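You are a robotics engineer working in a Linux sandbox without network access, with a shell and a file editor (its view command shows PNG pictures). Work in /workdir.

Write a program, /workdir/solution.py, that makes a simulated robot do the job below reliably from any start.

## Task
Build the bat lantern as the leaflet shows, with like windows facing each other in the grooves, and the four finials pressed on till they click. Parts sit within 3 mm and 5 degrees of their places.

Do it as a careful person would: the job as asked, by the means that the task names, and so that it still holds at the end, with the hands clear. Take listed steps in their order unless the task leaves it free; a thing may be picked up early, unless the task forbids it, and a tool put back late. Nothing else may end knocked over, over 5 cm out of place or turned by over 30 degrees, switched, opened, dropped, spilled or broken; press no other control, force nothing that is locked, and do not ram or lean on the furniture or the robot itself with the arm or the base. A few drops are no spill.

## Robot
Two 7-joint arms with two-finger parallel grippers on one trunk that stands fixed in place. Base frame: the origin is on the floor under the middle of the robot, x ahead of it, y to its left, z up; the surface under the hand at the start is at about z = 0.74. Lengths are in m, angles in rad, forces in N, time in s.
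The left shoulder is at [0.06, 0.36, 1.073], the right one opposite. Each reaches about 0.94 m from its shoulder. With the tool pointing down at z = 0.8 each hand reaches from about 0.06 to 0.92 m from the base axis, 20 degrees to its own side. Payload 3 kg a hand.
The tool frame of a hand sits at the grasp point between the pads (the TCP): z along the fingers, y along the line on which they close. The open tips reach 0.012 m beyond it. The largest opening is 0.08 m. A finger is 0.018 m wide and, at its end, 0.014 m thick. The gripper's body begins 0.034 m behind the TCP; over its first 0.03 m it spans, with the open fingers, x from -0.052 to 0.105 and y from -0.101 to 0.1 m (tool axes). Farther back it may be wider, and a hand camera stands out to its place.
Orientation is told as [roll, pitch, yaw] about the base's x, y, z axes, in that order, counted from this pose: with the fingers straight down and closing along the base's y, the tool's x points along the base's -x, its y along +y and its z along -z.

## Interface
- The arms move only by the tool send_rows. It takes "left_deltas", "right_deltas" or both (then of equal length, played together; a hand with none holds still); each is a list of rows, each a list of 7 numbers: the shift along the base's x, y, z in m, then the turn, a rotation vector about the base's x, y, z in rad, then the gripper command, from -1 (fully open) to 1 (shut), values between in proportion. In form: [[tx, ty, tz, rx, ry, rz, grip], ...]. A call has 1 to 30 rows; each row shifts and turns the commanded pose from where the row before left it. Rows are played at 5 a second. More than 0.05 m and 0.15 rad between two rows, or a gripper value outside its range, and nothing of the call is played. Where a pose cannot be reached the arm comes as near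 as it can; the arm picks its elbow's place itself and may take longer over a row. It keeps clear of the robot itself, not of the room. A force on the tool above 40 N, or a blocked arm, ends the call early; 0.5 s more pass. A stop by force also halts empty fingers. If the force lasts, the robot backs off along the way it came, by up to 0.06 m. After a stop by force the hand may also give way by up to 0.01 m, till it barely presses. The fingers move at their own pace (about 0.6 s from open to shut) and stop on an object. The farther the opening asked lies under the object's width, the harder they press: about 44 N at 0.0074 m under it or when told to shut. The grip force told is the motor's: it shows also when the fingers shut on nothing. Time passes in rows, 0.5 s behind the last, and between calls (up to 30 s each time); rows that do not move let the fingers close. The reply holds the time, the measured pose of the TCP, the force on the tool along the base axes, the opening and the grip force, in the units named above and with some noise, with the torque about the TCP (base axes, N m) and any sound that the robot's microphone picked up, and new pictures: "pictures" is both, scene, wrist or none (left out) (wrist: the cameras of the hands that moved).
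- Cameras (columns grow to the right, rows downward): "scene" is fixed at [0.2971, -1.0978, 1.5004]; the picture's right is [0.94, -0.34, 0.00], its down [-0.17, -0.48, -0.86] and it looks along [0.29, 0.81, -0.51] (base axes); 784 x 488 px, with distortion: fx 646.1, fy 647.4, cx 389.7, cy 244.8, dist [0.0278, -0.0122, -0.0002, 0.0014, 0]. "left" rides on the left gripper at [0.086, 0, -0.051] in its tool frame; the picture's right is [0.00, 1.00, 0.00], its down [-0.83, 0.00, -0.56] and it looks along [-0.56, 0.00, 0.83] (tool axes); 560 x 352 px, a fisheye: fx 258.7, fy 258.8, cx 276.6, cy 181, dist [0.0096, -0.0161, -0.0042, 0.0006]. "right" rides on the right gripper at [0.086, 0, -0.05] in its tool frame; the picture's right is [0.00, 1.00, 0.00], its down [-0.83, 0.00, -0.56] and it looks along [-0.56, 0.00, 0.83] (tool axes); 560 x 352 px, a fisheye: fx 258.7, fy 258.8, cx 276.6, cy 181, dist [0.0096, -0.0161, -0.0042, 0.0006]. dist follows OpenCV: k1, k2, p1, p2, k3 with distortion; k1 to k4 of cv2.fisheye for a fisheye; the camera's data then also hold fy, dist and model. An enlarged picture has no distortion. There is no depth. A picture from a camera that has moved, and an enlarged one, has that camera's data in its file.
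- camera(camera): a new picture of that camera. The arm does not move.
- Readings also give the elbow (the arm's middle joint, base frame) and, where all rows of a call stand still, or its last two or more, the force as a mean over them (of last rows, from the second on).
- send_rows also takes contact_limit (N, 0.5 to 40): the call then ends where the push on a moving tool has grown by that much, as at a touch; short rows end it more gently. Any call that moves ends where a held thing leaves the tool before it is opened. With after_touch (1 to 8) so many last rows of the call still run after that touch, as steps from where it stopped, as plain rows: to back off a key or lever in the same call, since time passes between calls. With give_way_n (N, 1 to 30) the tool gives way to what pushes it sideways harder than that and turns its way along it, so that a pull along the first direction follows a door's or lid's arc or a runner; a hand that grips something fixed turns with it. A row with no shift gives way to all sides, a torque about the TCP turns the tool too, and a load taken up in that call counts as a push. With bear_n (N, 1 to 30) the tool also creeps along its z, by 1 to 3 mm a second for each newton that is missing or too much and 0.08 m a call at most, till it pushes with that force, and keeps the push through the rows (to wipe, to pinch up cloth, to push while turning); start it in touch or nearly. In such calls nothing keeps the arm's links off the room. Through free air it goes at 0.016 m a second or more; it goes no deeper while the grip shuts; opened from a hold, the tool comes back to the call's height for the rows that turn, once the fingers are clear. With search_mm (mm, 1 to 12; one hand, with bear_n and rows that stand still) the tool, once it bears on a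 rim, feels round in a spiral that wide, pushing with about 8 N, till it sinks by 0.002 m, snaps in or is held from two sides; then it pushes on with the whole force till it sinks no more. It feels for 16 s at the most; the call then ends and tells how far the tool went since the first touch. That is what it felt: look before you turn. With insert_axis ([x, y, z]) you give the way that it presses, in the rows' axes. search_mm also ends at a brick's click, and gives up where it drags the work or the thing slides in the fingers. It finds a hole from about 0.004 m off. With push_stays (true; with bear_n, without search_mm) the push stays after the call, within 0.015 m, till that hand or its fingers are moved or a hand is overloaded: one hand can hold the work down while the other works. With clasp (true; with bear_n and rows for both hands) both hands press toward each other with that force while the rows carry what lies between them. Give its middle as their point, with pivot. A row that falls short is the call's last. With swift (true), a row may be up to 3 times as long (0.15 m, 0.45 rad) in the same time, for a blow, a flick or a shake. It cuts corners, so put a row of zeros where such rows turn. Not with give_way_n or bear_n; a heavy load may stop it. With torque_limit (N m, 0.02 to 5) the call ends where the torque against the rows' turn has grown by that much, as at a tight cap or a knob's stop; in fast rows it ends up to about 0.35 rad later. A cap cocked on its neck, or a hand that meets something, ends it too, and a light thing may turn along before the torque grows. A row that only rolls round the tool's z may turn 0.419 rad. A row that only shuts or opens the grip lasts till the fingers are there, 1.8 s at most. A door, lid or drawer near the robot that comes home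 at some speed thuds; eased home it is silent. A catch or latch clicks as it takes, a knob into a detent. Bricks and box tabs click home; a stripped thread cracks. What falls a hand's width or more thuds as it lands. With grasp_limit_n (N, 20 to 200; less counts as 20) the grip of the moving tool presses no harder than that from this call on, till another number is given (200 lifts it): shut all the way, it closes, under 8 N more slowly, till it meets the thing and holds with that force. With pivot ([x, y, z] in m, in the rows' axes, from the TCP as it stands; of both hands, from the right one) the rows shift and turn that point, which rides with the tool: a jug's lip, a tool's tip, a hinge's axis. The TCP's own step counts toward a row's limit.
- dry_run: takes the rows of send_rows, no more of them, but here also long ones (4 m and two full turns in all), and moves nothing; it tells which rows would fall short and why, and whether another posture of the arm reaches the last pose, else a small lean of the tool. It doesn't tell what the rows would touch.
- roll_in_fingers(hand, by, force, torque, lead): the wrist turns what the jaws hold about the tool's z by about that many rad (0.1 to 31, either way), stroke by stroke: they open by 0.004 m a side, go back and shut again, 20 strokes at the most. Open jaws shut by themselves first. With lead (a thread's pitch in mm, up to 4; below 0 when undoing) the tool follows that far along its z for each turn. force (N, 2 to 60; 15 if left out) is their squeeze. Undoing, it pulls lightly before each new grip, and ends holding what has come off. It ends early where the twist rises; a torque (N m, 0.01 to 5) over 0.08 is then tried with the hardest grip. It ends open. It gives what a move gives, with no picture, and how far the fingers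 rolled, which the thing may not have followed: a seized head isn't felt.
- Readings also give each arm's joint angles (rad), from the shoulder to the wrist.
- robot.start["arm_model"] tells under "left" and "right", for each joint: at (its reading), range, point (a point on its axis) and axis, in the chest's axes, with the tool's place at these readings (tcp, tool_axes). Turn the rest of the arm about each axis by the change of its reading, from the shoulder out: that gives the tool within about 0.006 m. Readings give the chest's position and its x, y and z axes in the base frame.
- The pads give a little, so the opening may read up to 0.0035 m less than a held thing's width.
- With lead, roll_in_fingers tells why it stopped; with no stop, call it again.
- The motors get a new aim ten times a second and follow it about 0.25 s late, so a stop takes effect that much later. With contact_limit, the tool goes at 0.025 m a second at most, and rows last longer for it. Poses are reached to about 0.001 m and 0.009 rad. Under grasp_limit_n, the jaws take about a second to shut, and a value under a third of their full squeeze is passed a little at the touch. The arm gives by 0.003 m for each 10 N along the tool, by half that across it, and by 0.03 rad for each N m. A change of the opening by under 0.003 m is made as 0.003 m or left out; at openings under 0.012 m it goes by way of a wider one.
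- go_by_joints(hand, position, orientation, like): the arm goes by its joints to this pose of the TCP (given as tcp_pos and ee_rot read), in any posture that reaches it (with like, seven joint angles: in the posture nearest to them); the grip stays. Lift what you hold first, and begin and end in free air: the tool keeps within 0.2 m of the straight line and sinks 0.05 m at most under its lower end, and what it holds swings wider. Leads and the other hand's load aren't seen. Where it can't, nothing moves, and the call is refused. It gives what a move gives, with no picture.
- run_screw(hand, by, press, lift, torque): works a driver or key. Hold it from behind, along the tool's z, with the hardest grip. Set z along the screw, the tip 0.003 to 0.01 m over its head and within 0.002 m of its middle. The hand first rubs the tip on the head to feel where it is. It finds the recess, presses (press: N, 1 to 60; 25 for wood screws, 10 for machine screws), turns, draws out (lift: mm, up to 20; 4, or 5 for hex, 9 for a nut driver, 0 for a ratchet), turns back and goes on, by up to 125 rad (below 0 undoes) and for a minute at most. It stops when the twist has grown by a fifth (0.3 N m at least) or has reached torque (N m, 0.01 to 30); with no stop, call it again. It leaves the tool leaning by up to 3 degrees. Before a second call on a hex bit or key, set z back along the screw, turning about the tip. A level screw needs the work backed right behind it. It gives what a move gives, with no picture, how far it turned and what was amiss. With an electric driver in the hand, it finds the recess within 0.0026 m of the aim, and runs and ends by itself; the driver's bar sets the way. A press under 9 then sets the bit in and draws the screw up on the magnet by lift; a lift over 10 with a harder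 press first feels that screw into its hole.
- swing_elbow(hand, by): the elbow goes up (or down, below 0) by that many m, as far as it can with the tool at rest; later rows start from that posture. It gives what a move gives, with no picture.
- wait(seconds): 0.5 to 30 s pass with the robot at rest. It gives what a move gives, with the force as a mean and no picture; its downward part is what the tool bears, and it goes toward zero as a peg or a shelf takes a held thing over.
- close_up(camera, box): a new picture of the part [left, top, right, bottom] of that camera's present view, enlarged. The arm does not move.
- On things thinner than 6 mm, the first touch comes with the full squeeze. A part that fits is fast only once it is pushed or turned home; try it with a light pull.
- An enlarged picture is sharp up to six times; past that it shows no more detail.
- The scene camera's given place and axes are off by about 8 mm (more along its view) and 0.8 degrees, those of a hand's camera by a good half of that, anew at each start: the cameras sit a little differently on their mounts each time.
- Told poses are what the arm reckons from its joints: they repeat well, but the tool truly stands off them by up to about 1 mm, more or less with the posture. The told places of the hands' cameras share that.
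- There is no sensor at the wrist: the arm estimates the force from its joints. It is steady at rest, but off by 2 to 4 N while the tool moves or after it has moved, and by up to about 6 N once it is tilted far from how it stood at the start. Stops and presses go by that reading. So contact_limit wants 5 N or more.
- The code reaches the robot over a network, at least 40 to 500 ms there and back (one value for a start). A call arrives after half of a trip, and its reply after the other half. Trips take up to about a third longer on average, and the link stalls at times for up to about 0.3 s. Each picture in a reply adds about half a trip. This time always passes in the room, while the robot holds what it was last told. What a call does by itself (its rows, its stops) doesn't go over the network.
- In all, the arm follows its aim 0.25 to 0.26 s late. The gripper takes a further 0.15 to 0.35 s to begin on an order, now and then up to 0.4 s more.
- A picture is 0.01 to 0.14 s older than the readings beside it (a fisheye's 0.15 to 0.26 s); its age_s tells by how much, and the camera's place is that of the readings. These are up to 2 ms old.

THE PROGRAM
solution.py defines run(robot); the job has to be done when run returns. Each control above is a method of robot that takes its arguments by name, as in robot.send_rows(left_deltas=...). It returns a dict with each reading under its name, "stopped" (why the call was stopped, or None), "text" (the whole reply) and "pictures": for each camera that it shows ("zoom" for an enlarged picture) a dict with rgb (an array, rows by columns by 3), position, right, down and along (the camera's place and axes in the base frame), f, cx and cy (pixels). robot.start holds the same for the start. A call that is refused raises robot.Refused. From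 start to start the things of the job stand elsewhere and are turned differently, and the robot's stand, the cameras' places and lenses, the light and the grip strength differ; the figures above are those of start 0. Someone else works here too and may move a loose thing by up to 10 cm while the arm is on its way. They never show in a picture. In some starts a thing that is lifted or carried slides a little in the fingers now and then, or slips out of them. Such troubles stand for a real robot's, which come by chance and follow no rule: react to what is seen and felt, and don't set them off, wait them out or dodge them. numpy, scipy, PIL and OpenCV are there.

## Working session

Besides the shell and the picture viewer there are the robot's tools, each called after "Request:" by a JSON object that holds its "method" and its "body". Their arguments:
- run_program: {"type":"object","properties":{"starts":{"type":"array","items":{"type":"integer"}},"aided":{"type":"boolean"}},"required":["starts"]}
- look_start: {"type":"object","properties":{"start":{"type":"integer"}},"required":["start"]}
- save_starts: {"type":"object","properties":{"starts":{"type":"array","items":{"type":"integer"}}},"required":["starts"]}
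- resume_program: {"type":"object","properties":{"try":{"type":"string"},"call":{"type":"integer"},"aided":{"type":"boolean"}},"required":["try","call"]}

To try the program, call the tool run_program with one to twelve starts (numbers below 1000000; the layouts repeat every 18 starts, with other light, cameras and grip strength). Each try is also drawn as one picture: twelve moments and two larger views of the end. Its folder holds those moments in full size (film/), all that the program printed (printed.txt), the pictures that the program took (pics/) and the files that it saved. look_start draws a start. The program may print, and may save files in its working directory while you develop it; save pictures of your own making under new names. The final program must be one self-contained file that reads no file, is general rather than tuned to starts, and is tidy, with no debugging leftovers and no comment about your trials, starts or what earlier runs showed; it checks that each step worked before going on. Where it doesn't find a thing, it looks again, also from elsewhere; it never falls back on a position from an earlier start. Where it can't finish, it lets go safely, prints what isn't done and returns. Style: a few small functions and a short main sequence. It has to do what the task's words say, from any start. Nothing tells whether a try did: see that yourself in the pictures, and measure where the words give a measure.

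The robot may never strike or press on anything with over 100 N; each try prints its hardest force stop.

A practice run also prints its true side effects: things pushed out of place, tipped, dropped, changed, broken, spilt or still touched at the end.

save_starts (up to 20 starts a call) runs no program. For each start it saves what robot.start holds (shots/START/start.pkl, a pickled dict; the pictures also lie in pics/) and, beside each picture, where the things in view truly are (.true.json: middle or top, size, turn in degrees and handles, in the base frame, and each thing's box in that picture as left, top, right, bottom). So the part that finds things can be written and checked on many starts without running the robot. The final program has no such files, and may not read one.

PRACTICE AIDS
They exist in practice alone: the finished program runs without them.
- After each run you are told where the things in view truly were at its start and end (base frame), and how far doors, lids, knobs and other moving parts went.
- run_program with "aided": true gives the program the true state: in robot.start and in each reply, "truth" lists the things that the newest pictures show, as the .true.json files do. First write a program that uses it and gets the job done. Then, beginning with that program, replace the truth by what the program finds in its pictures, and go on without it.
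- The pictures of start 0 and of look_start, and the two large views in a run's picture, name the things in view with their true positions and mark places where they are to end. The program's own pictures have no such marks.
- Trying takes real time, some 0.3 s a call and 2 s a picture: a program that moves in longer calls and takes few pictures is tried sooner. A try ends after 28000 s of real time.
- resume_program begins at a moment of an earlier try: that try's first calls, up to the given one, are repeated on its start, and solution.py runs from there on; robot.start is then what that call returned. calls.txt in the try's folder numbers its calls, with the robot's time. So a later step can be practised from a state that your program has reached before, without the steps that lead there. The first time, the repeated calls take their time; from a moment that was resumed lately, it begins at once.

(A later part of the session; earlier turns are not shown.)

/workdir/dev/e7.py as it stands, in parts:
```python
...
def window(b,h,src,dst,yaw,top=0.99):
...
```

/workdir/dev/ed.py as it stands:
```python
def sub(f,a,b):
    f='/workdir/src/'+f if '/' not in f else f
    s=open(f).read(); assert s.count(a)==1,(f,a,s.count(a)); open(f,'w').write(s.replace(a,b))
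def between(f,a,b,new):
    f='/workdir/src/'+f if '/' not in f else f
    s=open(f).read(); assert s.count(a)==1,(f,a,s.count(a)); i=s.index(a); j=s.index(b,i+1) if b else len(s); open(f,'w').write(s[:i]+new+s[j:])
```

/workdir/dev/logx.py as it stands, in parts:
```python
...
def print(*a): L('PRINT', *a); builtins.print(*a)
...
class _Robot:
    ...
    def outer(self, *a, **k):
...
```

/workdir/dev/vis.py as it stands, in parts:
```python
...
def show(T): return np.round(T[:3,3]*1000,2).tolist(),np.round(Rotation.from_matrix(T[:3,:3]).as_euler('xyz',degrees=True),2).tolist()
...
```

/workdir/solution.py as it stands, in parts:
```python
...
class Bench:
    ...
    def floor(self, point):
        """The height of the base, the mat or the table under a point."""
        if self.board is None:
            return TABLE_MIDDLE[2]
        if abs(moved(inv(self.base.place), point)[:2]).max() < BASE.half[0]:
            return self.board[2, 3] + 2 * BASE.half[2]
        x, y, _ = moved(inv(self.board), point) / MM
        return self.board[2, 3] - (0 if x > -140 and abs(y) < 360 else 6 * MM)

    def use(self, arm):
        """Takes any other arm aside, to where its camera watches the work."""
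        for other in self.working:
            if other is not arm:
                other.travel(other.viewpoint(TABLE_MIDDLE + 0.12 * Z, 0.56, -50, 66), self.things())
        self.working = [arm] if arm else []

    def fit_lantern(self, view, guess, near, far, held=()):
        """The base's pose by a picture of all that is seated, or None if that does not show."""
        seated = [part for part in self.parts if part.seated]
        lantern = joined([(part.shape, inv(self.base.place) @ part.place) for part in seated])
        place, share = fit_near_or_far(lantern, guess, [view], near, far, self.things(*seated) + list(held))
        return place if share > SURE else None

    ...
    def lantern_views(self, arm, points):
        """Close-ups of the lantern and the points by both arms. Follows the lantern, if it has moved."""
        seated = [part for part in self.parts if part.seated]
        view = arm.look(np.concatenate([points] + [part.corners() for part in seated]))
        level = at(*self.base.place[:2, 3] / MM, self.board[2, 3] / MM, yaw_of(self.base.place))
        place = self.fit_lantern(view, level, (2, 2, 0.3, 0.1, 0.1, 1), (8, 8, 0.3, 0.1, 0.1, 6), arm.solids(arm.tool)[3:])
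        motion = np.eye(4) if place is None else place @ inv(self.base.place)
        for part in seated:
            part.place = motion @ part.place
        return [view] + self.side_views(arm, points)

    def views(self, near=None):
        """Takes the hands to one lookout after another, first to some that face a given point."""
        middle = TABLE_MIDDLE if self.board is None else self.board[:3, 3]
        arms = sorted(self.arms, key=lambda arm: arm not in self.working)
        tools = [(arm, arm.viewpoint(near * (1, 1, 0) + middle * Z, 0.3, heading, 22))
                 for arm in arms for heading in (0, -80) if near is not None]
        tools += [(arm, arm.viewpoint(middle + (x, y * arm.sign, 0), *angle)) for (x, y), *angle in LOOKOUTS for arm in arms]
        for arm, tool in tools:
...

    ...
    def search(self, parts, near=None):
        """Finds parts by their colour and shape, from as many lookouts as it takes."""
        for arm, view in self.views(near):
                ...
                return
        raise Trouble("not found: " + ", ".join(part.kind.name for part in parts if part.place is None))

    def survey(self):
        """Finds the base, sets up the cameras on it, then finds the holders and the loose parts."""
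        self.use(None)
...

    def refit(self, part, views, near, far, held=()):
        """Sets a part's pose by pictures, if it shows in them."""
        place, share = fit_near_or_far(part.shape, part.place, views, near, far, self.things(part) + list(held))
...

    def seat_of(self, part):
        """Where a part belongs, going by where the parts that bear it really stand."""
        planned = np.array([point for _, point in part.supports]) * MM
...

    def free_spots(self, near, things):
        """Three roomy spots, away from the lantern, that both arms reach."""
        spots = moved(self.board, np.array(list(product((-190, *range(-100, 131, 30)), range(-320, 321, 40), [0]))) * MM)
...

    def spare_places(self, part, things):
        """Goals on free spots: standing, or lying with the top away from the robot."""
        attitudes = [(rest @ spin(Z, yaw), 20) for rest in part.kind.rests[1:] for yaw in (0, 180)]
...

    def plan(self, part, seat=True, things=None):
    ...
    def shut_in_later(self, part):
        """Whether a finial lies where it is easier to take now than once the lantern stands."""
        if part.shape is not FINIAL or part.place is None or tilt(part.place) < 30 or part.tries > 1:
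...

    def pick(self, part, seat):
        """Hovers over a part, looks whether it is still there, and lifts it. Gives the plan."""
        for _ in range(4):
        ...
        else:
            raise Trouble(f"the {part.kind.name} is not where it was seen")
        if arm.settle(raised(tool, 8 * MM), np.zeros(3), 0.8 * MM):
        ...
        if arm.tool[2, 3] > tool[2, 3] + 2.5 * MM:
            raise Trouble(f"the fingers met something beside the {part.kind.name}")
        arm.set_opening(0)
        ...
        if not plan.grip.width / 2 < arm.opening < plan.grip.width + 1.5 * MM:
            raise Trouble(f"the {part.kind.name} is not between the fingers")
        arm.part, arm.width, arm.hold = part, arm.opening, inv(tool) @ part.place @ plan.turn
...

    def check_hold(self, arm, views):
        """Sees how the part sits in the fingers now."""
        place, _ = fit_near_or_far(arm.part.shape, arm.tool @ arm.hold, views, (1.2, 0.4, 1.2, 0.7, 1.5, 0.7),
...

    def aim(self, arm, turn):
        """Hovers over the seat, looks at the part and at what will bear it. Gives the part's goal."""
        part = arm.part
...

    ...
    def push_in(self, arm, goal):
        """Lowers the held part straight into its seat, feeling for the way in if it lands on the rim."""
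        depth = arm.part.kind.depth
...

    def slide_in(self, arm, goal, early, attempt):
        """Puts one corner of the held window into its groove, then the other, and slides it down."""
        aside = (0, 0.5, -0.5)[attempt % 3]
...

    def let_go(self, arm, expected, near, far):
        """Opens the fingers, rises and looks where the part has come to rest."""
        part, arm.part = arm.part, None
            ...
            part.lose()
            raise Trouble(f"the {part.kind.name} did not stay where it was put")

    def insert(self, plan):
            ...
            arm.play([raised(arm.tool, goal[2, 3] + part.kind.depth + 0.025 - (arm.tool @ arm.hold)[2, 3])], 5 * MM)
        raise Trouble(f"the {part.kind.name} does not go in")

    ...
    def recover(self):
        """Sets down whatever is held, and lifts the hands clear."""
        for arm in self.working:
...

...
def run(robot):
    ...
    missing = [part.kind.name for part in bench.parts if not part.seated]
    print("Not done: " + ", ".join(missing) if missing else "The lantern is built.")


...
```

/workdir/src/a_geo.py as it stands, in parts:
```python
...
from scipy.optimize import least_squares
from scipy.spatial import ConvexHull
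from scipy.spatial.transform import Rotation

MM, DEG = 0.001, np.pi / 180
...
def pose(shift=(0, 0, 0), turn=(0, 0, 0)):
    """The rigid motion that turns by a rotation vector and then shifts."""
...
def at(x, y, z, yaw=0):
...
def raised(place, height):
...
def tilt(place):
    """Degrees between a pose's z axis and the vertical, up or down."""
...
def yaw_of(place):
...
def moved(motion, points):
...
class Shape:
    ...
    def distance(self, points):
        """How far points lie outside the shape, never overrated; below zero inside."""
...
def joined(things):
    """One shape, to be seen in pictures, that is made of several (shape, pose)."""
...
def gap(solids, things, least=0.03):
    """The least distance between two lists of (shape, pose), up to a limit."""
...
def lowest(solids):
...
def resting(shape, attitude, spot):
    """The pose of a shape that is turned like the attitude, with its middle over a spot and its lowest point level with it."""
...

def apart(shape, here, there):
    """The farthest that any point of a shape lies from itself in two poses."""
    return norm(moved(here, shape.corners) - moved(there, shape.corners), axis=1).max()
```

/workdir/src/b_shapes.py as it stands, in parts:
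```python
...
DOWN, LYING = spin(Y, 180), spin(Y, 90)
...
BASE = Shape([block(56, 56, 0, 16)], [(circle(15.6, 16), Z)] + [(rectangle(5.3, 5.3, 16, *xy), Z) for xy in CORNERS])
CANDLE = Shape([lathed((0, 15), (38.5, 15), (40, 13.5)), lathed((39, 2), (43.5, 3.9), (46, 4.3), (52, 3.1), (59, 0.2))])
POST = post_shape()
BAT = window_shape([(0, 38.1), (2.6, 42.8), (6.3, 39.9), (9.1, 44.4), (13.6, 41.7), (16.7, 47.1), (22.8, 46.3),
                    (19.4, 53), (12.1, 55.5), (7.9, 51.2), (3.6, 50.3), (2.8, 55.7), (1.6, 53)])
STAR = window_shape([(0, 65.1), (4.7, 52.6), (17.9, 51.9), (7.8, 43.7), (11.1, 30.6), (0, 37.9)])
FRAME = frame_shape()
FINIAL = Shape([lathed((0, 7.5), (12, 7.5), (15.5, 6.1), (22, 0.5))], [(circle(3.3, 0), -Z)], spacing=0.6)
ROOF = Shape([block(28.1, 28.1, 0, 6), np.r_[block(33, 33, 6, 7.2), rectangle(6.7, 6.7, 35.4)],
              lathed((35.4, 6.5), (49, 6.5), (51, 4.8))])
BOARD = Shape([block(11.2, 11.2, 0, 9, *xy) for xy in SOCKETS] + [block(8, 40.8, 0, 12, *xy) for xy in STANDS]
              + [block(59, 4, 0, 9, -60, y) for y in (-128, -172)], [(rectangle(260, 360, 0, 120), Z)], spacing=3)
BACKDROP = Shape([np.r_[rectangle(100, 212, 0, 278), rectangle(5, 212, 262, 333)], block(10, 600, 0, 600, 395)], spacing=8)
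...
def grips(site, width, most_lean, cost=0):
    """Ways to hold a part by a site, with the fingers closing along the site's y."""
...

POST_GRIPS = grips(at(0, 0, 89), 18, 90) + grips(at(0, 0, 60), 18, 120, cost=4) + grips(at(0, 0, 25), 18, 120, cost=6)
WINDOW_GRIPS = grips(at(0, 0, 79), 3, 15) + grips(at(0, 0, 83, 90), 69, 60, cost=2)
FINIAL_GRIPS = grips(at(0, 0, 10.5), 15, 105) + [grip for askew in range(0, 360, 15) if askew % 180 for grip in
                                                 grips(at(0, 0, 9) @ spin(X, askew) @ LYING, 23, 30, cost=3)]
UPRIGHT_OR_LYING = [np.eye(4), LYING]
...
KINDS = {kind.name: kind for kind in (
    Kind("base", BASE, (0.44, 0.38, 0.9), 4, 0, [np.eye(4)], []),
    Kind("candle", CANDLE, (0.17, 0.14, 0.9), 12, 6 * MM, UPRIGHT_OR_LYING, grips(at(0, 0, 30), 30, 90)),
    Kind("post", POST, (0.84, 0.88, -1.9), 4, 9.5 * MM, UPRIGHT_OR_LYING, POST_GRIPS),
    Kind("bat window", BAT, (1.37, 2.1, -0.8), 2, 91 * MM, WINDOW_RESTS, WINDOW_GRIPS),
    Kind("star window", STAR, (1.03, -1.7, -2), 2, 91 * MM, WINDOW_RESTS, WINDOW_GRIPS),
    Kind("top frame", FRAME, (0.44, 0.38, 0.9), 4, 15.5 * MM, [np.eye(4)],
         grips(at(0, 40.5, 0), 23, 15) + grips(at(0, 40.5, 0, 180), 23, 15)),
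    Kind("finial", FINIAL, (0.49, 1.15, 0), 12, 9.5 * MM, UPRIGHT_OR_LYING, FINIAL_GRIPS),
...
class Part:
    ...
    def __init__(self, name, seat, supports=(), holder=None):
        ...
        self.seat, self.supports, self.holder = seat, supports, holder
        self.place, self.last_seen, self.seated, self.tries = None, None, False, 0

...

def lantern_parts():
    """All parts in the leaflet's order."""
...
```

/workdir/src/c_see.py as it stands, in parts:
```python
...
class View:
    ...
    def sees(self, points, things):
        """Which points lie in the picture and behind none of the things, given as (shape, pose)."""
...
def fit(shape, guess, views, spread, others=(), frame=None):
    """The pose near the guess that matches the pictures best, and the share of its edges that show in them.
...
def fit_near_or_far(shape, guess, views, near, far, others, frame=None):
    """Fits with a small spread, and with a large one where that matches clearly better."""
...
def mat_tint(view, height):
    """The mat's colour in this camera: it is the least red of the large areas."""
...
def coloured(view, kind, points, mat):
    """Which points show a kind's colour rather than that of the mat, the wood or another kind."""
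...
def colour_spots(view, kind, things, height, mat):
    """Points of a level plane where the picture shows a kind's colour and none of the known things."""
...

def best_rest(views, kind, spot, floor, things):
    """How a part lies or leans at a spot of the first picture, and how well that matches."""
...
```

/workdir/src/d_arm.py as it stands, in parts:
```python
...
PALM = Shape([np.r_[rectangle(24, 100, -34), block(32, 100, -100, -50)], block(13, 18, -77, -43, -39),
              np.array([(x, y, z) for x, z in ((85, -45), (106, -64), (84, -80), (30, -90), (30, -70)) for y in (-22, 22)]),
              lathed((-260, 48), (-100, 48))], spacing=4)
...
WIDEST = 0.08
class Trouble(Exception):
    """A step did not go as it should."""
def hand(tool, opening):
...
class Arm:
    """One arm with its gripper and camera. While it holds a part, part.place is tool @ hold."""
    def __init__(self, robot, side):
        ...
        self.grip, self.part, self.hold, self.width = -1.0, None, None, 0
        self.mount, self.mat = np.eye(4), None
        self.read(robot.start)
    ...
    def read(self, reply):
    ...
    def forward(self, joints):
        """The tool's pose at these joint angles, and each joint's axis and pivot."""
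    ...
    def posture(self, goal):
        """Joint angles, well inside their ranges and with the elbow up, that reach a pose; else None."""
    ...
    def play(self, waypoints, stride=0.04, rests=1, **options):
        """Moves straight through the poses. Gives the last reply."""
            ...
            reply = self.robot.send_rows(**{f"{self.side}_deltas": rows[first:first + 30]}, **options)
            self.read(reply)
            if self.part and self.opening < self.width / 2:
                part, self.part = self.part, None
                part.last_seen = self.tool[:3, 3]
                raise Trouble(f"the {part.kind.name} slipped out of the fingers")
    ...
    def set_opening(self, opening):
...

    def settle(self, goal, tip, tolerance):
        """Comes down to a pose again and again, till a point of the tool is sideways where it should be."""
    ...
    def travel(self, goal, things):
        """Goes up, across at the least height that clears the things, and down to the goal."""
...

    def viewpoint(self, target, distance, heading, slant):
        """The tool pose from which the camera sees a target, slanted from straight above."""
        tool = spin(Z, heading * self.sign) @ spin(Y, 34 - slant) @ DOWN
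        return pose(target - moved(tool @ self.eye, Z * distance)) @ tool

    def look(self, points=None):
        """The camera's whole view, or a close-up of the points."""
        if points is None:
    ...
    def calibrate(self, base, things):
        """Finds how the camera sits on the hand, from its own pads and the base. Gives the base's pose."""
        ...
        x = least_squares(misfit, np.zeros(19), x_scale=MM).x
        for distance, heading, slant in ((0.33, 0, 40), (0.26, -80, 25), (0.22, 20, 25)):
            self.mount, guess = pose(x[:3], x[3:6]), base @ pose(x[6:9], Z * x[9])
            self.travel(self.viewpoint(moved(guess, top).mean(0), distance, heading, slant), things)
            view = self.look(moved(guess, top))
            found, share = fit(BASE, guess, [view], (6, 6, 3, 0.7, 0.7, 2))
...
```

```bash
cd /workdir; cat > /tmp/e1.py <<'EOF'
exec(open('/workdir/dev/ed.py').read())
sub('a_geo.py','from scipy.spatial import ConvexHull\n','from scipy.spatial import ConvexHull, KDTree\n')
between('a_geo.py','def apart(',None,'''def apart(shape, here, there):
    """How far a shape in one pose is from filling its place in another."""
    return KDTree(moved(here, shape.corners)).query(moved(there, shape.corners))[0].max()
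''')
between('b_shapes.py','POST_GRIPS =','FINIAL_GRIPS','''POST_GRIPS = grips(at(0, 0, 89), 18, 90) + grips(at(0, 0, 60), 18, 120, cost=4) + grips(at(0, 0, 25), 18, 120, cost=6)
WINDOW_GRIPS = grips(at(0, 0, 79), 3, 15) + [grip for z, cost in ((80, 2), (62, 5), (40, 8), (15, 8))
                                             for grip in grips(at(0, 0, z, 90), 69, 105, cost)]
''')
sub('b_shapes.py','grips(at(0, 40.5, 0), 23, 15) + grips(at(0, 40.5, 0, 180), 23, 15)','grips(at(0, 40.5, 0), 23, 30) + grips(at(0, 40.5, 0, 180), 23, 30)')
between('b_shapes.py','        self.place, self.last_seen, self.seated','def lantern_parts','''        self.place, self.last_seen, self.seated, self.snapped = None, None, False, False
        self.tries, self.grasps = 0, []

    def lose(self):
        self.place, self.last_seen = None, self.place

    def corners(self):
        return moved(self.place, self.shape.corners)

    def middle(self):
        return moved(self.last_seen if self.place is None else self.place, self.shape.middle)


''')
between('c_see.py','def best_rest(',None,'''def rests_at(view, kind, spot, floor, tumbled=False):
    """Poses in which a part could stand or lie at a spot of a picture; for one that has tumbled, lean there."""
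    eye, shape = view.camera[:3, 3], kind.shape
    leaning = [spin(X, lean) @ spin(Z, roll) for lean in range(20, 180, 25) for roll in range(0, 360 // kind.turns, 45)]
    for rest in leaning if tumbled else kind.rests:
        for yaw in range(0, 360 if tilt(rest) > 1 else 360 // kind.turns, 30):
            guess = spin(Z, yaw) @ rest @ pose(-shape.middle)
            height = floor - lowest([(shape, guess)])
            yield pose(eye + (spot - eye) * (height - eye[2]) / (spot[2] - eye[2])) @ guess


def best_guess(shape, guesses, views, things):
    """The fit that matches the pictures best, from any of several rough guesses, and how well it matches."""
    def about(place):
        return pose(moved(place, shape.middle))

    fits = [fit(shape, guess, views[:1], (6, 6, 1.5, 5, 5, 10), things, about(guess)) for guess in guesses]
    fits = [fit_near_or_far(shape, place, views, (2, 2, 1.5, 4, 4, 3), (7, 7, 10, 10, 10, 5), things, about(place))
            for place, _ in sorted(fits, key=lambda found: -found[1])[:3]]
    return max(fits, key=lambda found: found[1])


def grounded(shape, place, view, floor):
    """A pose that all but rests on the floor, slid along the line of sight till it does."""
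    rise, ray = floor - lowest([(shape, place)]), place[:3, 3] - view.camera[:3, 3]
    return pose(ray * rise / ray[2]) @ place if -5 * MM < -rise < 3 * MM else place
''')
sub('d_arm.py','self.mount, self.mat = np.eye(4), None','self.mount, self.mat, self.snapped = np.eye(4), None, False')
sub('d_arm.py','''            self.read(reply)
            if self.part and''','''            self.read(reply)
            self.snapped |= "snap" in reply["text"].partition("heard")[2]
            if self.part and''')
sub('d_arm.py','part.last_seen = self.tool[:3, 3]','part.last_seen = self.tool @ self.hold')
sub('d_arm.py','''    def settle(self''','''    def feel(self, goal):
        """Creeps down to a pose, and eases off if it touches something on the way."""
        if self.play([goal], 1.5 * MM, contact_limit=7)["stopped"]:
            self.play([raised(self.tool, 0.6 * MM)])

    def bear(self, force, **options):
        """Pushes straight down with a force."""
        self.play([], rests=8, bear_n=force, insert_axis=[0, 0, -1], **options)

    def settle(self''')
between('d_arm.py','    def viewpoint(','    def look(','''    def viewpoint(self, target, distance, heading, slant):
        """The tool pose from which the camera sees a target: slanted from above, and more so if that is out of reach."""
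        tools = [spin(Z, heading * self.sign) @ spin(Y, 34 - slant - more) @ DOWN for more in (0, 12, 24)]
        tools = [pose(target - moved(tool @ self.eye, Z * distance)) @ tool for tool in tools]
        return next((tool for tool in tools if self.posture(tool) is not None), None)

''')
between('d_arm.py','        for distance, heading, slant in ((0.33','            view = self.look(moved(guess, top))','''        for angle in ((0.33, 0, 40), (0.26, -80, 25), (0.22, 20, 25)):
            self.mount, guess = pose(x[:3], x[3:6]), base @ pose(x[6:9], Z * x[9])
            if (tool := self.viewpoint(moved(guess, top).mean(0), *angle)) is None:
                continue
            self.travel(tool, things)
''')
EOF
python3 /tmp/e1.py
cat > src/e_plan.py <<'EOF'


# ---------------------------------------------------------------- planning

Plan = namedtuple("Plan", "cost arm turn grip goal seats")
SLACK = 10 * MM


def by_edges(grip):
    """Whether a grip spans a whole window."""
    return grip.width > 0.06


def early_release(grip):
    """A window held by its edges is let go this far above its seat, before the fingers meet the pins."""
    return 0.12 - grip.site[2, 3] if by_edges(grip) else 0


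def grasp(place, shape, grip):
    """The tool pose for a grip, raised till the fingertips clear what the part rests on; None if too high."""
    clearance, pad = (0, (8, 3, 12.6)) if by_edges(grip) else (1.2 * MM, (6.8, 3, 10.4))
    site = place @ grip.site
    tool = site @ pose(-3.5 * MM * Z)
    tips = lowest(hand(tool, grip.width + SLACK)[:2])
    tool = raised(tool, max(0, lowest([(shape, place)]) + clearance - tips))
    return tool if (abs(moved(inv(tool), site[:3, 3])) < np.array(pad) * MM).all() else None


def awkwardness(arm, tools):
    """A first guess at how hard tool poses are for an arm: leaning, twisted or far away."""
    heading = np.arctan2(-tools[..., 1, 0], -tools[..., 0, 0]) + arm.sign * 30 * DEG
    reach = norm(tools[..., :2, 3] - 0.2 * tools[..., :2, 2] - arm.pivots[0, :2], axis=-1)
    return (tilt(tools) / 25) ** 2 + 0.2 * (1 - np.cos(heading)) + (reach / 0.8) ** 6 + 30 * tools[..., 2, 1] ** 2


def crowding(arm, tool, opening, things, floor, lift):
    """How tight it is to bring the hand straight down to a pose; infinite where it can't be done."""
    room = lowest([(PALM, tool)]) - floor - 2 * MM
    for height in (0, 0.015, 0.03, 0.06, 0.1):
        room = gap(hand(raised(tool, height), opening), things, min(room, 0.015)) if room > MM else 0
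    postures = [arm.posture(raised(tool, height)) for height in (0, lift) if room > MM]
    if not postures or any(joints is None for joints in postures):
        return np.inf
    wrist = arm.forward(postures[0])[2][4:5]
    clear = all(shape.distance(moved(inv(place), wrist))[0] > 0.075 for shape, place in things)
    return 5 * MM / room + postures[0][4] ** 2 / 4 if clear and wrist[0, 2] > floor + 0.08 else np.inf


def grasp_options(arms, part, places, costs, seats):
    """Each way to take a part, with the tool's poses at the goals and a first guess at the costs."""
    steepest = np.where(seats, -0.93 if part.shape is FINIAL else -0.24, -0.6)
    for grip, yaw in product(part.kind.grips, range(0, 360, 360 // part.kind.turns)):
        place = part.place @ spin(Z, yaw)
        tool = grasp(place, part.shape, grip)
        if tool is not None and tool[2, 2] < -0.6 and abs(tool[2, 1]) < 0.45:
            puts = places @ inv(place) @ tool
            allowed = (puts[:, 2, 2] < steepest) & (abs(puts[:, 2, 1]) < 0.3) & ~(seats & (early_release(grip) > 0.06))
            cost = grip.cost + 3 * sum(norm(tool - earlier) < 0.1 for earlier in part.grasps)
            for arm in arms if allowed.any() else []:
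                guesses = np.where(allowed, costs + awkwardness(arm, puts), np.inf) + awkwardness(arm, tool) + cost
                yield guesses, arm, spin(Z, yaw), grip, tool, puts


def best_plan(arms, part, goals, things, floor):
    """The easiest way to take a part to one of the goals, given as (pose, cost, whether it is the seat)."""
    places, costs, seats = (np.array(column) for column in zip(*goals))
    options = sorted(grasp_options(arms, part, places, costs, seats), key=lambda option: option[0].min())
    best, itself = Plan(np.inf, *[None] * 5), [(part.shape, part.place)]
    for guesses, arm, turn, grip, tool, puts in options:
        if guesses.min() + 0.7 >= best.cost:
            break
        opening = min(grip.width + SLACK, WIDEST)
        taking = crowding(arm, tool, opening, things + itself, lowest(itself), 0.055)
        for index in np.argsort(guesses)[:16]:
            if guesses[index] + taking + 0.35 >= best.cost:
                break
            early = early_release(grip) * seats[index]
            lift = (part.kind.depth * seats[index] + 0.025) - early
            putting = crowding(arm, raised(puts[index], early), opening, things, floor(places[index, :3, 3]), lift)
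            if guesses[index] + taking + putting < best.cost:
                best = Plan(guesses[index] + taking + putting, arm, turn, grip, places[index], seats[index])
    return best if best.arm else None


def pokes(arms, points, leans):
    """Each (arm, tool pose) that sets the shut fingers down on one of the points, the easiest first."""
    tools = [pose(point) @ spin(Z, heading) @ spin(Y, lean) @ DOWN @ at(8 * np.sign(lean), 5, -12)
             for point, heading, lean in product(points, range(0, 360, 30), leans)]
    return sorted(product(arms, tools), key=lambda poke: awkwardness(*poke))


def top_points(part):
    """Points of a part's upper side, over its middle and nearer its ends."""
    for share in (0, -0.55, 0.55):
        inner = moved(part.place, part.shape.middle + share * part.shape.half * Z)
        line = inner + np.outer(np.arange(0.06, -0.001, -0.0005), Z)
        yield from line[part.shape.distance(moved(inv(part.place), line)) < 0][:1]


def best_drag(arms, part, things, floor):
    """How the shut fingers can draw a part into the open, as (arm, tool pose on the part, pull); else None."""
    def room(pull, height=2.5 * MM):
        return gap([(part.shape, raised(pose(pull) @ part.place, height))], things, 0.1)

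    pulls = [moved(spin(Z, heading), 0.06 * X) for heading in range(0, 360, 30)]
    pulls = [pull for pull in pulls if min(room(pull * share) for share in (0.1, 0.2, 0.4, 0.7, 1)) > -MM]
    for pull in sorted(pulls, key=lambda pull: -room(pull) - room(pull, 0.04))[:4]:
        for arm, tool in pokes(arms, list(top_points(part)), range(-45, 46, 15)):
            if all(crowding(arm, pose(pull * share) @ tool, 0, things, floor, 0.04) < 5 for share in (0, 1, 0.5)):
                return arm, tool, pull
    return None
EOF
cat > src/f_job.py <<'EOF'


# ---------------------------------------------------------------- the table

TABLE_MIDDLE = np.array([0.66, 0, 0.746])
LOOKOUTS = [((-0.03, 0.17), 0.38, 0, 22), ((0.05, 0.12), 0.33, -70, 25), ((0.1, 0.08), 0.3, 0, 10),
            ((-0.18, 0.15), 0.36, 0, 5), ((0, 0.38), 0.34, 0, 25), ((0.08, 0.25), 0.3, 50, 25)]
SURE = 0.55


class Bench:
    """What is known of the things on the table, and the looking that keeps it true."""

    def __init__(self, robot):
        self.robot, self.arms = robot, [Arm(robot, side) for side in ("left", "right")]
        self.parts = lantern_parts()
        self.base, self.board, self.working = self.parts[0], None, list(self.arms)

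    def things(self, *left_out):
        fixed = [] if self.board is None else [(BOARD, self.board), (BACKDROP, self.board)]
        return fixed + [(part.shape, part.place) for part in self.parts if part.place is not None and part not in left_out]

    def lantern(self):
        return [part for part in self.parts if part.seated]

    def over_base(self, point):
        return self.base.seated and abs(moved(inv(self.base.place), point)[:2]).max() < BASE.half[0]

    def floor(self, point):
        """The height of the base, the mat or the table under a point."""
        if self.board is None:
            return TABLE_MIDDLE[2]
        x, y, _ = moved(inv(self.board), point) / MM
        return self.board[2, 3] + (16 if self.over_base(point) else 0 if x > -140 and abs(y) < 360 else -6) * MM

    def seat_of(self, part):
        """Where a part belongs, going by where the parts that bear it really stand."""
        planned = np.array([point for _, point in part.supports]) * MM
        found = np.array([moved(bearer.place @ inv(bearer.seat), point) for (bearer, _), point in zip(part.supports, planned)])
        yaw = np.angle(np.vdot(*[(points - points.mean(0)) @ (1, 1j, 0) for points in (planned, found)]))
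        return pose(found.mean(0), Z * yaw) @ pose(-planned.mean(0)) @ part.seat

    def in_seat(self, part):
        borne = part.place is not None and all(bearer.seated for bearer, _ in part.supports)
        return borne and apart(part.shape, part.place, self.seat_of(part)) < 3.5 * MM

    def use(self, arm):
        """Takes any other arm aside, to where its camera watches the work."""
        for other in self.working:
            if other is not arm:
                other.travel(other.viewpoint(TABLE_MIDDLE + 0.12 * Z, 0.56, -50, 66), self.things())
        self.working = [arm] if arm else []

    def lookouts(self, near=None):
        """Takes the hands to one lookout after another, first to some that face a given point."""
        middle = TABLE_MIDDLE if self.board is None else self.board[:3, 3]
        arms = sorted(self.arms, key=lambda arm: arm not in self.working)
        tools = [(arm, arm.viewpoint(near * (1, 1, 0) + middle * Z, 0.3, heading, 22))
                 for arm in arms for heading in (0, -80) if near is not None]
        tools += [(arm, arm.viewpoint(middle + (x, y * arm.sign, 0), *angle)) for (x, y), *angle in LOOKOUTS for arm in arms]
        for arm, tool in tools:
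            if tool is not None and gap(hand(tool, 0), self.things()) > 0.02:
                self.use(arm)
                arm.set_opening(0)
                arm.travel(tool, self.things())
                yield arm

    def fit_lantern(self, view, guess, near, far, held=()):
        """The base's pose by a picture of all that is seated, or None if that does not show."""
        whole = joined([(part.shape, inv(self.base.place) @ part.place) for part in self.lantern()])
        place, share = fit_near_or_far(whole, guess, [view], near, far, self.things(*self.lantern()) + list(held))
        return place if share > SURE else None

    def follow_lantern(self, view, spread, held=()):
        """Sets the lantern's place by a picture, if it shows there within some mm of where it was."""
        level = at(*self.base.place[:2, 3] / MM, self.board[2, 3] / MM, yaw_of(self.base.place))
        near, far = ((wide, wide, 0.3, 0.1, 0.1, wide / 2) for wide in (spread, 4 * spread))
        place = self.fit_lantern(view, level, near, far, held)
        motion = np.eye(4) if place is None else place @ inv(self.base.place)
        for part in self.lantern():
            part.place = motion @ part.place
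        return place is not None

    def side_views(self, arm, points):
        """A close-up by the arm that watches, set right by where the lantern shows in it; none if it does not."""
        other = next(other for other in self.arms if other is not arm)
        view = other.look(np.concatenate([points] + [part.corners() for part in self.lantern()]))
        solids = arm.solids(arm.tool)
        view.screens += solids[:3]
        place = self.fit_lantern(view, self.base.place, (1.5, 1.5, 1.5, 0.05, 0.05, 0.2), (3, 3, 3, 0.05, 0.05, 0.3), solids[3:])
        if place is None:
            return []
        view.camera = self.base.place @ inv(place) @ view.camera
        return [view]

    def lantern_views(self, arm, points):
        """Close-ups of the lantern and the points by both arms. Follows the lantern, if it has moved."""
        view = arm.look(np.concatenate([points] + [part.corners() for part in self.lantern()]))
        shows = self.follow_lantern(view, 2, arm.solids(arm.tool)[3:])
        sides = self.side_views(arm, points)
        if not shows and not sides:
            any(self.follow_lantern(looker.look(), 13) for looker in self.lookouts())
            raise Trouble("the lantern has moved")
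        return [view] + sides

    def refit(self, part, views, near, far, held=()):
        """Sets a part's pose by pictures, if it shows in them."""
        place, share = fit_near_or_far(part.shape, part.place, views, near, far, self.things(part) + list(held))
        if share > SURE:
            free = not part.seated and not self.over_base(place[:3, 3])
            part.place = grounded(part.shape, place, views[0], self.floor(place[:3, 3])) if free else place
        return share > SURE

    def recognise(self, arm, kind, guesses):
        """The pose of a part of this kind that a close look shows near one of the guesses, or None."""
        shape, things = kind.shape, self.things()
        around = np.concatenate([moved(guess, shape.corners) for guess in guesses])
        views = [arm.look(around)] + (self.side_views(arm, around) if self.base.seated else [])
        place, share = best_guess(shape, guesses, views, things)
        inside = moved(place, 0.75 * shape.cloud + 0.25 * shape.middle)
        shown = coloured(views[0], kind, inside[None], arm.mat)[0] & views[0].sees(inside, things)
        taken = any(other is shape and apart(shape, place, there) < 8 * MM for other, there in things)
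        sure = share > SURE + 0.1 and shown.mean() > 0.25 and not taken and gap([(shape, place)], things) > -5 * MM
        return grounded(shape, place, views[0], self.floor(moved(place, shape.middle))) if sure else None

    def sunk(self, part):
        """Where a part would stop if it sank straight down from where it was last seen."""
        place, floor = part.last_seen, self.floor(part.middle())
        while lowest([(part.shape, place)]) > floor + MM and gap([(part.shape, place)], self.things()) > -MM:
            place = raised(place, -MM)
        return place

    def guesses(self, arm, view, part):
        """Batches of poses that are worth a close look for a missing part."""
        lost = part.last_seen is not None
        if lost and view.sees(moved(place := self.sunk(part), part.shape.corners), []).all():
            yield [place]
        low = [other for other in self.parts if other.shape in (BASE, FRAME) and part.shape is not FRAME]
        for spot in colour_spots(view, part.kind, self.things(*low), TABLE_MIDDLE[2] + 0.008, arm.mat)[:7]:
            for tumbled in (False, True)[:1 + lost]:
                yield list(rests_at(view, part.kind, spot, self.floor(spot), tumbled))

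    def search(self, parts, near=None):
        """Finds parts by their colour and shape, from as many lookouts as it takes."""
        for arm in self.lookouts(near):
            view = arm.look()
            arm.mat = mat_tint(view, TABLE_MIDDLE[2]) if arm.mat is None else arm.mat
            for kind in KINDS.values():
                missing = [part for part in parts if part.kind is kind and part.place is None]
                for guesses in self.guesses(arm, view, missing[0]) if missing else []:
                    next(part for part in missing if part.place is None).place = self.recognise(arm, kind, guesses)
                    if missing[-1].place is not None:
                        break
            if all(part.place is not None for part in parts):
                return
        raise Trouble("not found: " + ", ".join(part.kind.name for part in parts if part.place is None))

    def find_again(self, part):
        """Searches for a lost part, then measures from two sides how it lies."""
        self.search([part], None if part.last_seen is None else part.middle())
        views = [arm.look(part.corners()) for arm in islice(self.lookouts(part.middle()), 2)]
        if not self.refit(part, views, (2, 2, 2, 3, 3, 3), (5, 5, 8, 8, 8, 5)):
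            part.lose()

    def survey(self):
        """Finds the base, sets up the cameras on it, then finds the holders and the loose parts."""
        self.base.place = None
        self.use(None)
        self.search([self.base])
        base = at(*self.base.place[:2, 3] / MM, TABLE_MIDDLE[2] / MM, (yaw_of(self.base.place) + 45) % 90 - 45)
        for arm in self.arms:
            self.use(arm)
            base = arm.calibrate(base, self.things())
        views = [arm.look() for arm in islice(self.lookouts(), 2)]
        self.base.place, self.base.seated = base, True
        fits = [fit(BOARD, base, views, (wide, wide, 0.3, 0.05, 0.05, wide / 5), self.things()) for wide in (5, 50, 50, 50)]
        self.board = max(fits, key=lambda found: found[1])[0]
        for part in self.parts:
            if part.holder is not None:
                part.place = self.board @ part.holder
        for shapes in ((CANDLE, ROOF), (FINIAL,)):
            with suppress(Trouble):
                self.search([part for part in self.parts if part.shape in shapes])


# ---------------------------------------------------------------- choosing

def free_spots(bench, near, things):
    """Three roomy spots, away from the lantern, that both arms reach."""
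    spots = moved(bench.board, np.array(list(product((-190, *range(-100, 131, 30)), range(-320, 321, 40), [0]))) * MM)
    spots[:, 2] = [bench.floor(spot) for spot in spots]
    room = np.min([shape.distance(moved(inv(place), spots + 0.01 * Z)) for shape, place in things], axis=0)
    merit = np.minimum(room, 0.07) + np.minimum(norm(spots - bench.base.place[:3, 3], axis=1), 0.18)
    merit -= np.max([norm(spots - arm.pivots[0], axis=1) for arm in bench.arms], axis=0) / 8
    merit -= norm(spots - near, axis=1) / 30
    for _ in range(3):
        spot = spots[merit.argmax()]
        merit -= norm(spots - spot, axis=1) < 0.1
        yield spot


def spare_places(bench, part, things):
    """Goals on free spots: standing, or lying with the top away from the robot."""
    attitudes = [(rest @ spin(Z, yaw), 20) for rest in part.kind.rests[1:] for yaw in (0, 180)]
    leans = {CANDLE: (-15, 0, 15), FINIAL: (-15, 0, 15), ROOF: (-15, 0, 15), POST: (0,), FRAME: (0,)}.get(part.shape, ())
    attitudes += [(spin(Z, yaw) @ spin(Y, lean), abs(lean) / 15 + (12 if tilt(part.place) < 30 else 5))
                  for yaw in range(0, 360, 30) for lean in leans]
    return [(resting(part.shape, attitude, spot), cost, False)
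            for spot in free_spots(bench, part.middle(), things) for attitude, cost in attitudes]


def plan_for(bench, part, seat, things):
    """The easiest way to take a part to its seat, if that is wanted, or to a free spot."""
    seats = [(bench.seat_of(part) @ spin(Z, yaw), 0, True) for yaw in range(0, 360, 360 // part.kind.turns) if seat]
    return best_plan(bench.arms, part, seats + spare_places(bench, part, things), things, bench.floor)


def shut_in_later(bench, part):
    """Whether a finial lies where it is easier to take now than once the lantern stands."""
    if part.shape is not FINIAL or part.place is None or tilt(part.place) < 30 or part.tries > 2:
        return False
    walls = [other for other in bench.parts if other.shape not in (FINIAL, ROOF)]
    built = [(wall.shape, bench.base.place @ wall.seat) for wall in walls]
    later = plan_for(bench, part, False, bench.things(part, *walls) + built)
    if later and later.cost < 25:
        return False
    now = plan_for(bench, part, False, bench.things(part))
    return now is not None and (later is None or now.cost < later.cost - 2)


def next_part(bench):
    """The part to work on and whether its turn to be seated has come; (None, False) when all are seated."""
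    waiting = [part for part in bench.parts if not part.seated]
    due = min((part for part in waiting if part.kind is waiting[0].kind), key=lambda part: part.tries // 7, default=None)
    early = (part for part in waiting if due.shape not in (BASE, FINIAL, ROOF) and due.place is not None
             and shut_in_later(bench, part))
    part = next(early, due)
    return part, part is due


# ---------------------------------------------------------------- handling

def pick(bench, part, plan):
    """Hovers over a part, looks whether it is still there, and lifts it."""
    arm, grip, expected = plan.arm, plan.grip, part.place
    bench.use(arm)
    arm.set_opening(grip.width + SLACK)
    arm.travel(raised(grasp(part.place @ plan.turn, part.shape, grip), 0.055), bench.things())
    views = [arm.look(part.corners())] + (bench.side_views(arm, part.corners()) if part.shape in (BAT, STAR) else [])
    if not bench.refit(part, views, (3, 3, 0.8, 2, 2, 4), (5, 5, 0.8, 3, 3, 8)):
        part.lose()
        raise Trouble(f"the {part.kind.name} is not where it was seen")
    tool = grasp(part.place @ plan.turn, part.shape, grip)
    part.grasps.append(arm.tool if tool is None else tool)
    if tool is None or apart(part.shape, part.place, expected) > 6 * MM:
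        raise Trouble(f"the {part.kind.name} has moved")
    if arm.settle(raised(tool, 8 * MM), np.zeros(3), 0.8 * MM):
        arm.feel(raised(tool, -4 * MM * by_edges(grip)))
    hold = inv(tool) @ part.place @ plan.turn
    hold[:3, 3] += moved(inv(arm.tool), tool[:3, 3]) * (1, 0, 1)
    part.lose()
    if arm.tool[2, 3] > tool[2, 3] + 3 * MM:
        raise Trouble(f"the fingers met something beside the {part.kind.name}")
    arm.set_opening(0)
    arm.play([])
    if not grip.width / 2 < arm.opening < grip.width + 1.5 * MM:
        raise Trouble(f"the {part.kind.name} is not between the fingers")
    arm.part, arm.width, arm.hold, arm.snapped = part, arm.opening, hold, False
    arm.play([raised(arm.tool, 0.02)], 5 * MM)


def check_hold(bench, arm, views):
    """Sees how the part sits in the fingers now."""
    far = (5, 0.7, 5, 3, 8, 10) if arm.part.shape is ROOF else (5, 0.7, 5, 1, 8, 1)
    place, _ = fit_near_or_far(arm.part.shape, arm.tool @ arm.hold, views, (1.2, 0.4, 1.2, 0.7, 1.5, 0.7), far,
                               bench.things(), arm.tool)
    arm.hold = inv(arm.tool) @ place


def aim(bench, arm, turn):
    """Hovers over the seat, looks at the part and at what will bear it. Gives the part's goal."""
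    part = arm.part
    bearers = list(dict.fromkeys(bearer for bearer, _ in part.supports if bearer is not bench.base))
    arm.travel(raised(bench.seat_of(part), part.kind.depth + 0.025) @ turn @ inv(arm.hold), bench.things())
    views = bench.lantern_views(arm, moved(arm.tool @ arm.hold, part.shape.corners))
    check_hold(bench, arm, views)
    for bearer in bearers:
        bench.refit(bearer, views, (0.7, 0.7, 0.4, 0.7, 0.7, 1.5), (1.5, 1.5, 1, 2, 2, 2), arm.solids(arm.tool)[3:])
    return bench.seat_of(part) @ turn


def lower(arm, goal, force):
    """Lowers the held part till it bears with a force. Tells how high over its goal it stops."""
    way = (arm.tool @ arm.hold)[2, 3] - goal[2, 3] + (4 + 0.35 * force) * MM
    arm.play([raised(arm.tool, -way)], MM, contact_limit=force)
    return (arm.tool @ arm.hold)[2, 3] - goal[2, 3]


def push_in(arm, goal):
    """Lowers the held part straight into its seat, feeling for the way in if it lands on the rim."""
    shape, depth = arm.part.shape, arm.part.kind.depth
    if not arm.settle(raised(goal @ inv(arm.hold), depth + 2.5 * MM), arm.hold[:3, 3], 0.4 * MM):
        return False
    left = lower(arm, goal, 7)
    if left > depth - 2.5 * MM and shape is not FRAME:
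        arm.bear(10, search_mm=3)
        left = lower(arm, goal, 7)
    if left > depth - 2.5 * MM:
        return False
    if shape is FINIAL:
        arm.bear(24)
        return True
    return left < 2 * MM or lower(arm, goal, 12) < 2.5 * MM


def slide_in(arm, goal, early, attempt):
    """Puts one corner of the held window into its groove, then the other, and slides it down."""
    aside = (0, 0.5, -0.5)[attempt % 3]
    rim = raised(goal, arm.part.kind.depth)
    tools = [rim @ at(x, aside, z) @ spin(Y, roll) @ inv(arm.hold) for x, z, roll in
             ((-1.5, 4.4, 4), (-1.5, -0.8, 4), (1.2, -0.8, 4), (1.2, -6, 4), (0, -12, 0))]
    if not arm.settle(tools[0], arm.hold[:3, 3], 0.5 * MM) or arm.play(tools[1:], MM, contact_limit=7)["stopped"]:
        return False
    tool = raised(goal @ inv(arm.hold), early)
    arm.play([raised(tool, 5 * MM)], 4 * MM, contact_limit=10)
    if arm.tool[2, 3] < tool[2, 3] + 8 * MM:
        arm.play([raised(tool, 0 if early else -3 * MM)], MM, contact_limit=8)
    return arm.tool[2, 3] < tool[2, 3] + 5 * MM


def let_go(bench, arm, expected, near, far):
    """Opens the fingers, rises and looks where the part has come to rest."""
    part, arm.part = arm.part, None
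    part.place, part.snapped = expected, arm.snapped
    arm.set_opening(arm.width + SLACK)
    arm.play([raised(arm.tool, 0.02), raised(arm.tool, 0.05)], 0.01)
    views = bench.lantern_views(arm, part.corners()) if bench.over_base(part.middle()) else [arm.look(part.corners())]
    if not bench.refit(part, views, near, far):
        part.lose()
        raise Trouble(f"the {part.kind.name} did not stay where it was put")


def insert(bench, arm, plan):
    """Sets the held part into its seat, aiming anew each time that it does not go in."""
    part = arm.part
    turn, early = inv(bench.seat_of(part)) @ plan.goal, early_release(plan.grip)
    for attempt in range(6):
        goal = aim(bench, arm, turn)
        if slide_in(arm, goal, early, attempt) if part.shape in (BAT, STAR) else push_in(arm, goal):
            return let_go(bench, arm, goal @ inv(turn), (1, 1, 1, 1, 1, 2), (2, 2, 4 + early / MM / 3, 3, 3, 3))
        arm.play([raised(arm.tool, goal[2, 3] + part.kind.depth + 0.025 - (arm.tool @ arm.hold)[2, 3])], 5 * MM)
    raise Trouble(f"the {part.kind.name} does not go in")


def put_aside(bench, arm, goal):
    """Sets the held part down on a free spot."""
    shape = arm.part.shape
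    arm.travel(raised(goal, 0.03) @ inv(arm.hold), bench.things())
    held = moved(arm.tool @ arm.hold, shape.corners)
    check_hold(bench, arm, [arm.look(held)] + bench.side_views(arm, held))
    tool, floor = goal @ inv(arm.hold), lowest([(shape, goal)])
    tool = raised(tool, floor - lowest(hand(tool, arm.width + SLACK) + arm.solids(tool)[3:]))
    arm.play([raised(tool, 6 * MM)], 0.01)
    arm.feel(raised(tool, -5 * MM))
    rest = pose(goal[:3, 3], np.cross(goal[:3, 2], Z) * (tilt(goal) < 30)) @ pose(-goal[:3, 3]) @ goal
    let_go(bench, arm, raised(rest, floor - lowest([(shape, rest)])), (3, 3, 0.5, 1, 1, 5), (6, 6, 0.5, 1, 1, 10))


def poke(bench, arm, tool):
    """Sets the shut fingers down on something."""
    bench.use(arm)
    arm.set_opening(0)
    arm.travel(raised(tool, 0.04), bench.things())
    arm.settle(raised(tool, 6 * MM), np.zeros(3), 0.8 * MM)
    arm.play([raised(tool, -7 * MM)], 1.5 * MM, contact_limit=7)


def press(bench, finial):
    """Presses a finial that sits on its pin down with a fingertip, listening for its click."""
    others = bench.things(finial)
    for arm, tool in pokes(bench.arms, list(top_points(finial))[:1], [0]):
        if crowding(arm, tool, 0, others, bench.board[2, 3], 0.04) < 5:
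            arm.snapped = False
            poke(bench, arm, tool)
            arm.bear(30)
            arm.play([raised(arm.tool, 0.05)], 0.01)
            finial.snapped = arm.snapped
            break
    if not finial.snapped:
        raise Trouble("the finial has not clicked")


def drag(bench, part):
    """Draws a part that cannot be grasped where it lies into the open, under a fingertip."""
    way = best_drag(bench.arms, part, bench.things(part), lowest([(part.shape, part.place)]))
    if way is None:
        part.lose()
        raise Trouble(f"there is no way to get at the {part.kind.name}")
    arm, tool, pull = way
    poke(bench, arm, tool)
    pressed = raised(arm.tool, -1.5 * MM)
    part.place = pose(pull) @ part.place
    part.lose()
    arm.play([pressed, pose(pull) @ pressed], 4 * MM, contact_limit=20)
    arm.play([raised(arm.tool, 0.05)], 0.01)


def advance(bench, part, due):
    """Takes the next step with a part: finds it, frees it, moves it or presses it home."""
    if part is bench.base:
        return bench.survey()
    if part.place is None:
        bench.find_again(part)
    elif bench.in_seat(part):
        press(bench, part)
    elif plan := plan_for(bench, part, due, bench.things(part)):
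        pick(bench, part, plan)
        insert(bench, plan.arm, plan) if plan.seats else put_aside(bench, plan.arm, plan.goal)
    else:
        drag(bench, part)
    part.seated = bench.in_seat(part) and (part.snapped or part.shape is not FINIAL)


def recover(bench):
    """Sets down whatever is held, and lifts the hands clear."""
    for arm in [arm for arm in bench.arms if arm.part or arm in bench.working]:
        with suppress(Trouble, bench.robot.Refused):
            if arm.part:
                held = arm.tool @ arm.hold
                bench.use(arm)
                put_aside(bench, arm, resting(arm.part.shape, held, next(free_spots(bench, held[:3, 3], bench.things()))))
        if arm.part:
            arm.part.last_seen, arm.part = arm.tool @ arm.hold, None
        arm.set_opening(arm.opening + SLACK)
        arm.play([raised(arm.tool, max(0, 0.96 - arm.tool[2, 3]))], 0.01)


def run(robot):
    bench = Bench(robot)
    part, due = next_part(bench)
    while part and part.tries < 14:
        part.tries += 1
        try:
            advance(bench, part, due)
        except (Trouble, robot.Refused) as trouble:
            print(trouble)
            recover(bench)
        part, due = next_part(bench)
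    bench.use(None)
    missing = [part.kind.name for part in bench.parts if not part.seated]
    print("Not done: " + ", ".join(missing) if missing else "The lantern is built.")
EOF
python3 - <<'EOF'
import numpy as np, cv2
def spin(ax,d):
    m=np.eye(4); m[:3,:3]=cv2.Rodrigues(np.array(ax,float)*np.radians(d))[0]; return m
for lean in (30,-30):
    T=spin([0,1,0],lean)@spin([0,1,0],180)
    print(lean,[(x,(T[:3,:3]@[x,0,12])[2]) for x in (-9,9)])
EOF
cat dev/vis.py | head -20
```

```text
30 [(-9, np.float64(-14.892304845413264)), (9, np.float64(-5.892304845413268))]
-30 [(-9, np.float64(-5.892304845413263)), (9, np.float64(-14.892304845413264))]
import sys,pickle,glob,json,time
src=''.join(open(f).read() for f in sorted(glob.glob('/workdir/src/[a-f]_*.py')))
exec(src)
def loadpic(path):
    j=json.load(open(path[:-4]+'.json')); j=j.get('camera',j)
    j={k:(np.array(v) if isinstance(v,list) else v) for k,v in j.items()}
    j['rgb']=cv2.imread(path)[:,:,::-1].copy(); return j
def draw(view,items,scale=1,others=()):
    im=cv2.resize(np.ascontiguousarray(view.lens['rgb'][:,:,::-1]),None,fx=scale,fy=scale,interpolation=cv2.INTER_CUBIC)
    for k,(shape,place) in enumerate(items):
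        px,ac,_,_=outline(view,shape,place,[it for j,it in enumerate(items) if j!=k]+list(others),np.eye(4))
        if not len(px): continue
        off,s=edge_offsets(view,px,ac,2)
        for p,o,ss in zip(px,off,s):
            c=(0,255,0) if abs(o)<1.2 and ss>0.5 else (255,0,255)
            cv2.circle(im,tuple(np.round(((p+0.5)*scale-0.5)*16).astype(int)),8,c,-1,cv2.LINE_AA,4)
    return im
def grid(ims,out,cols=3):
    h=max(i.shape[0] for i in ims); w=max(i.shape[1] for i in ims); rows=(len(ims)+cols-1)//cols
    g=np.zeros((rows*h,cols*w,3),np.uint8)
```

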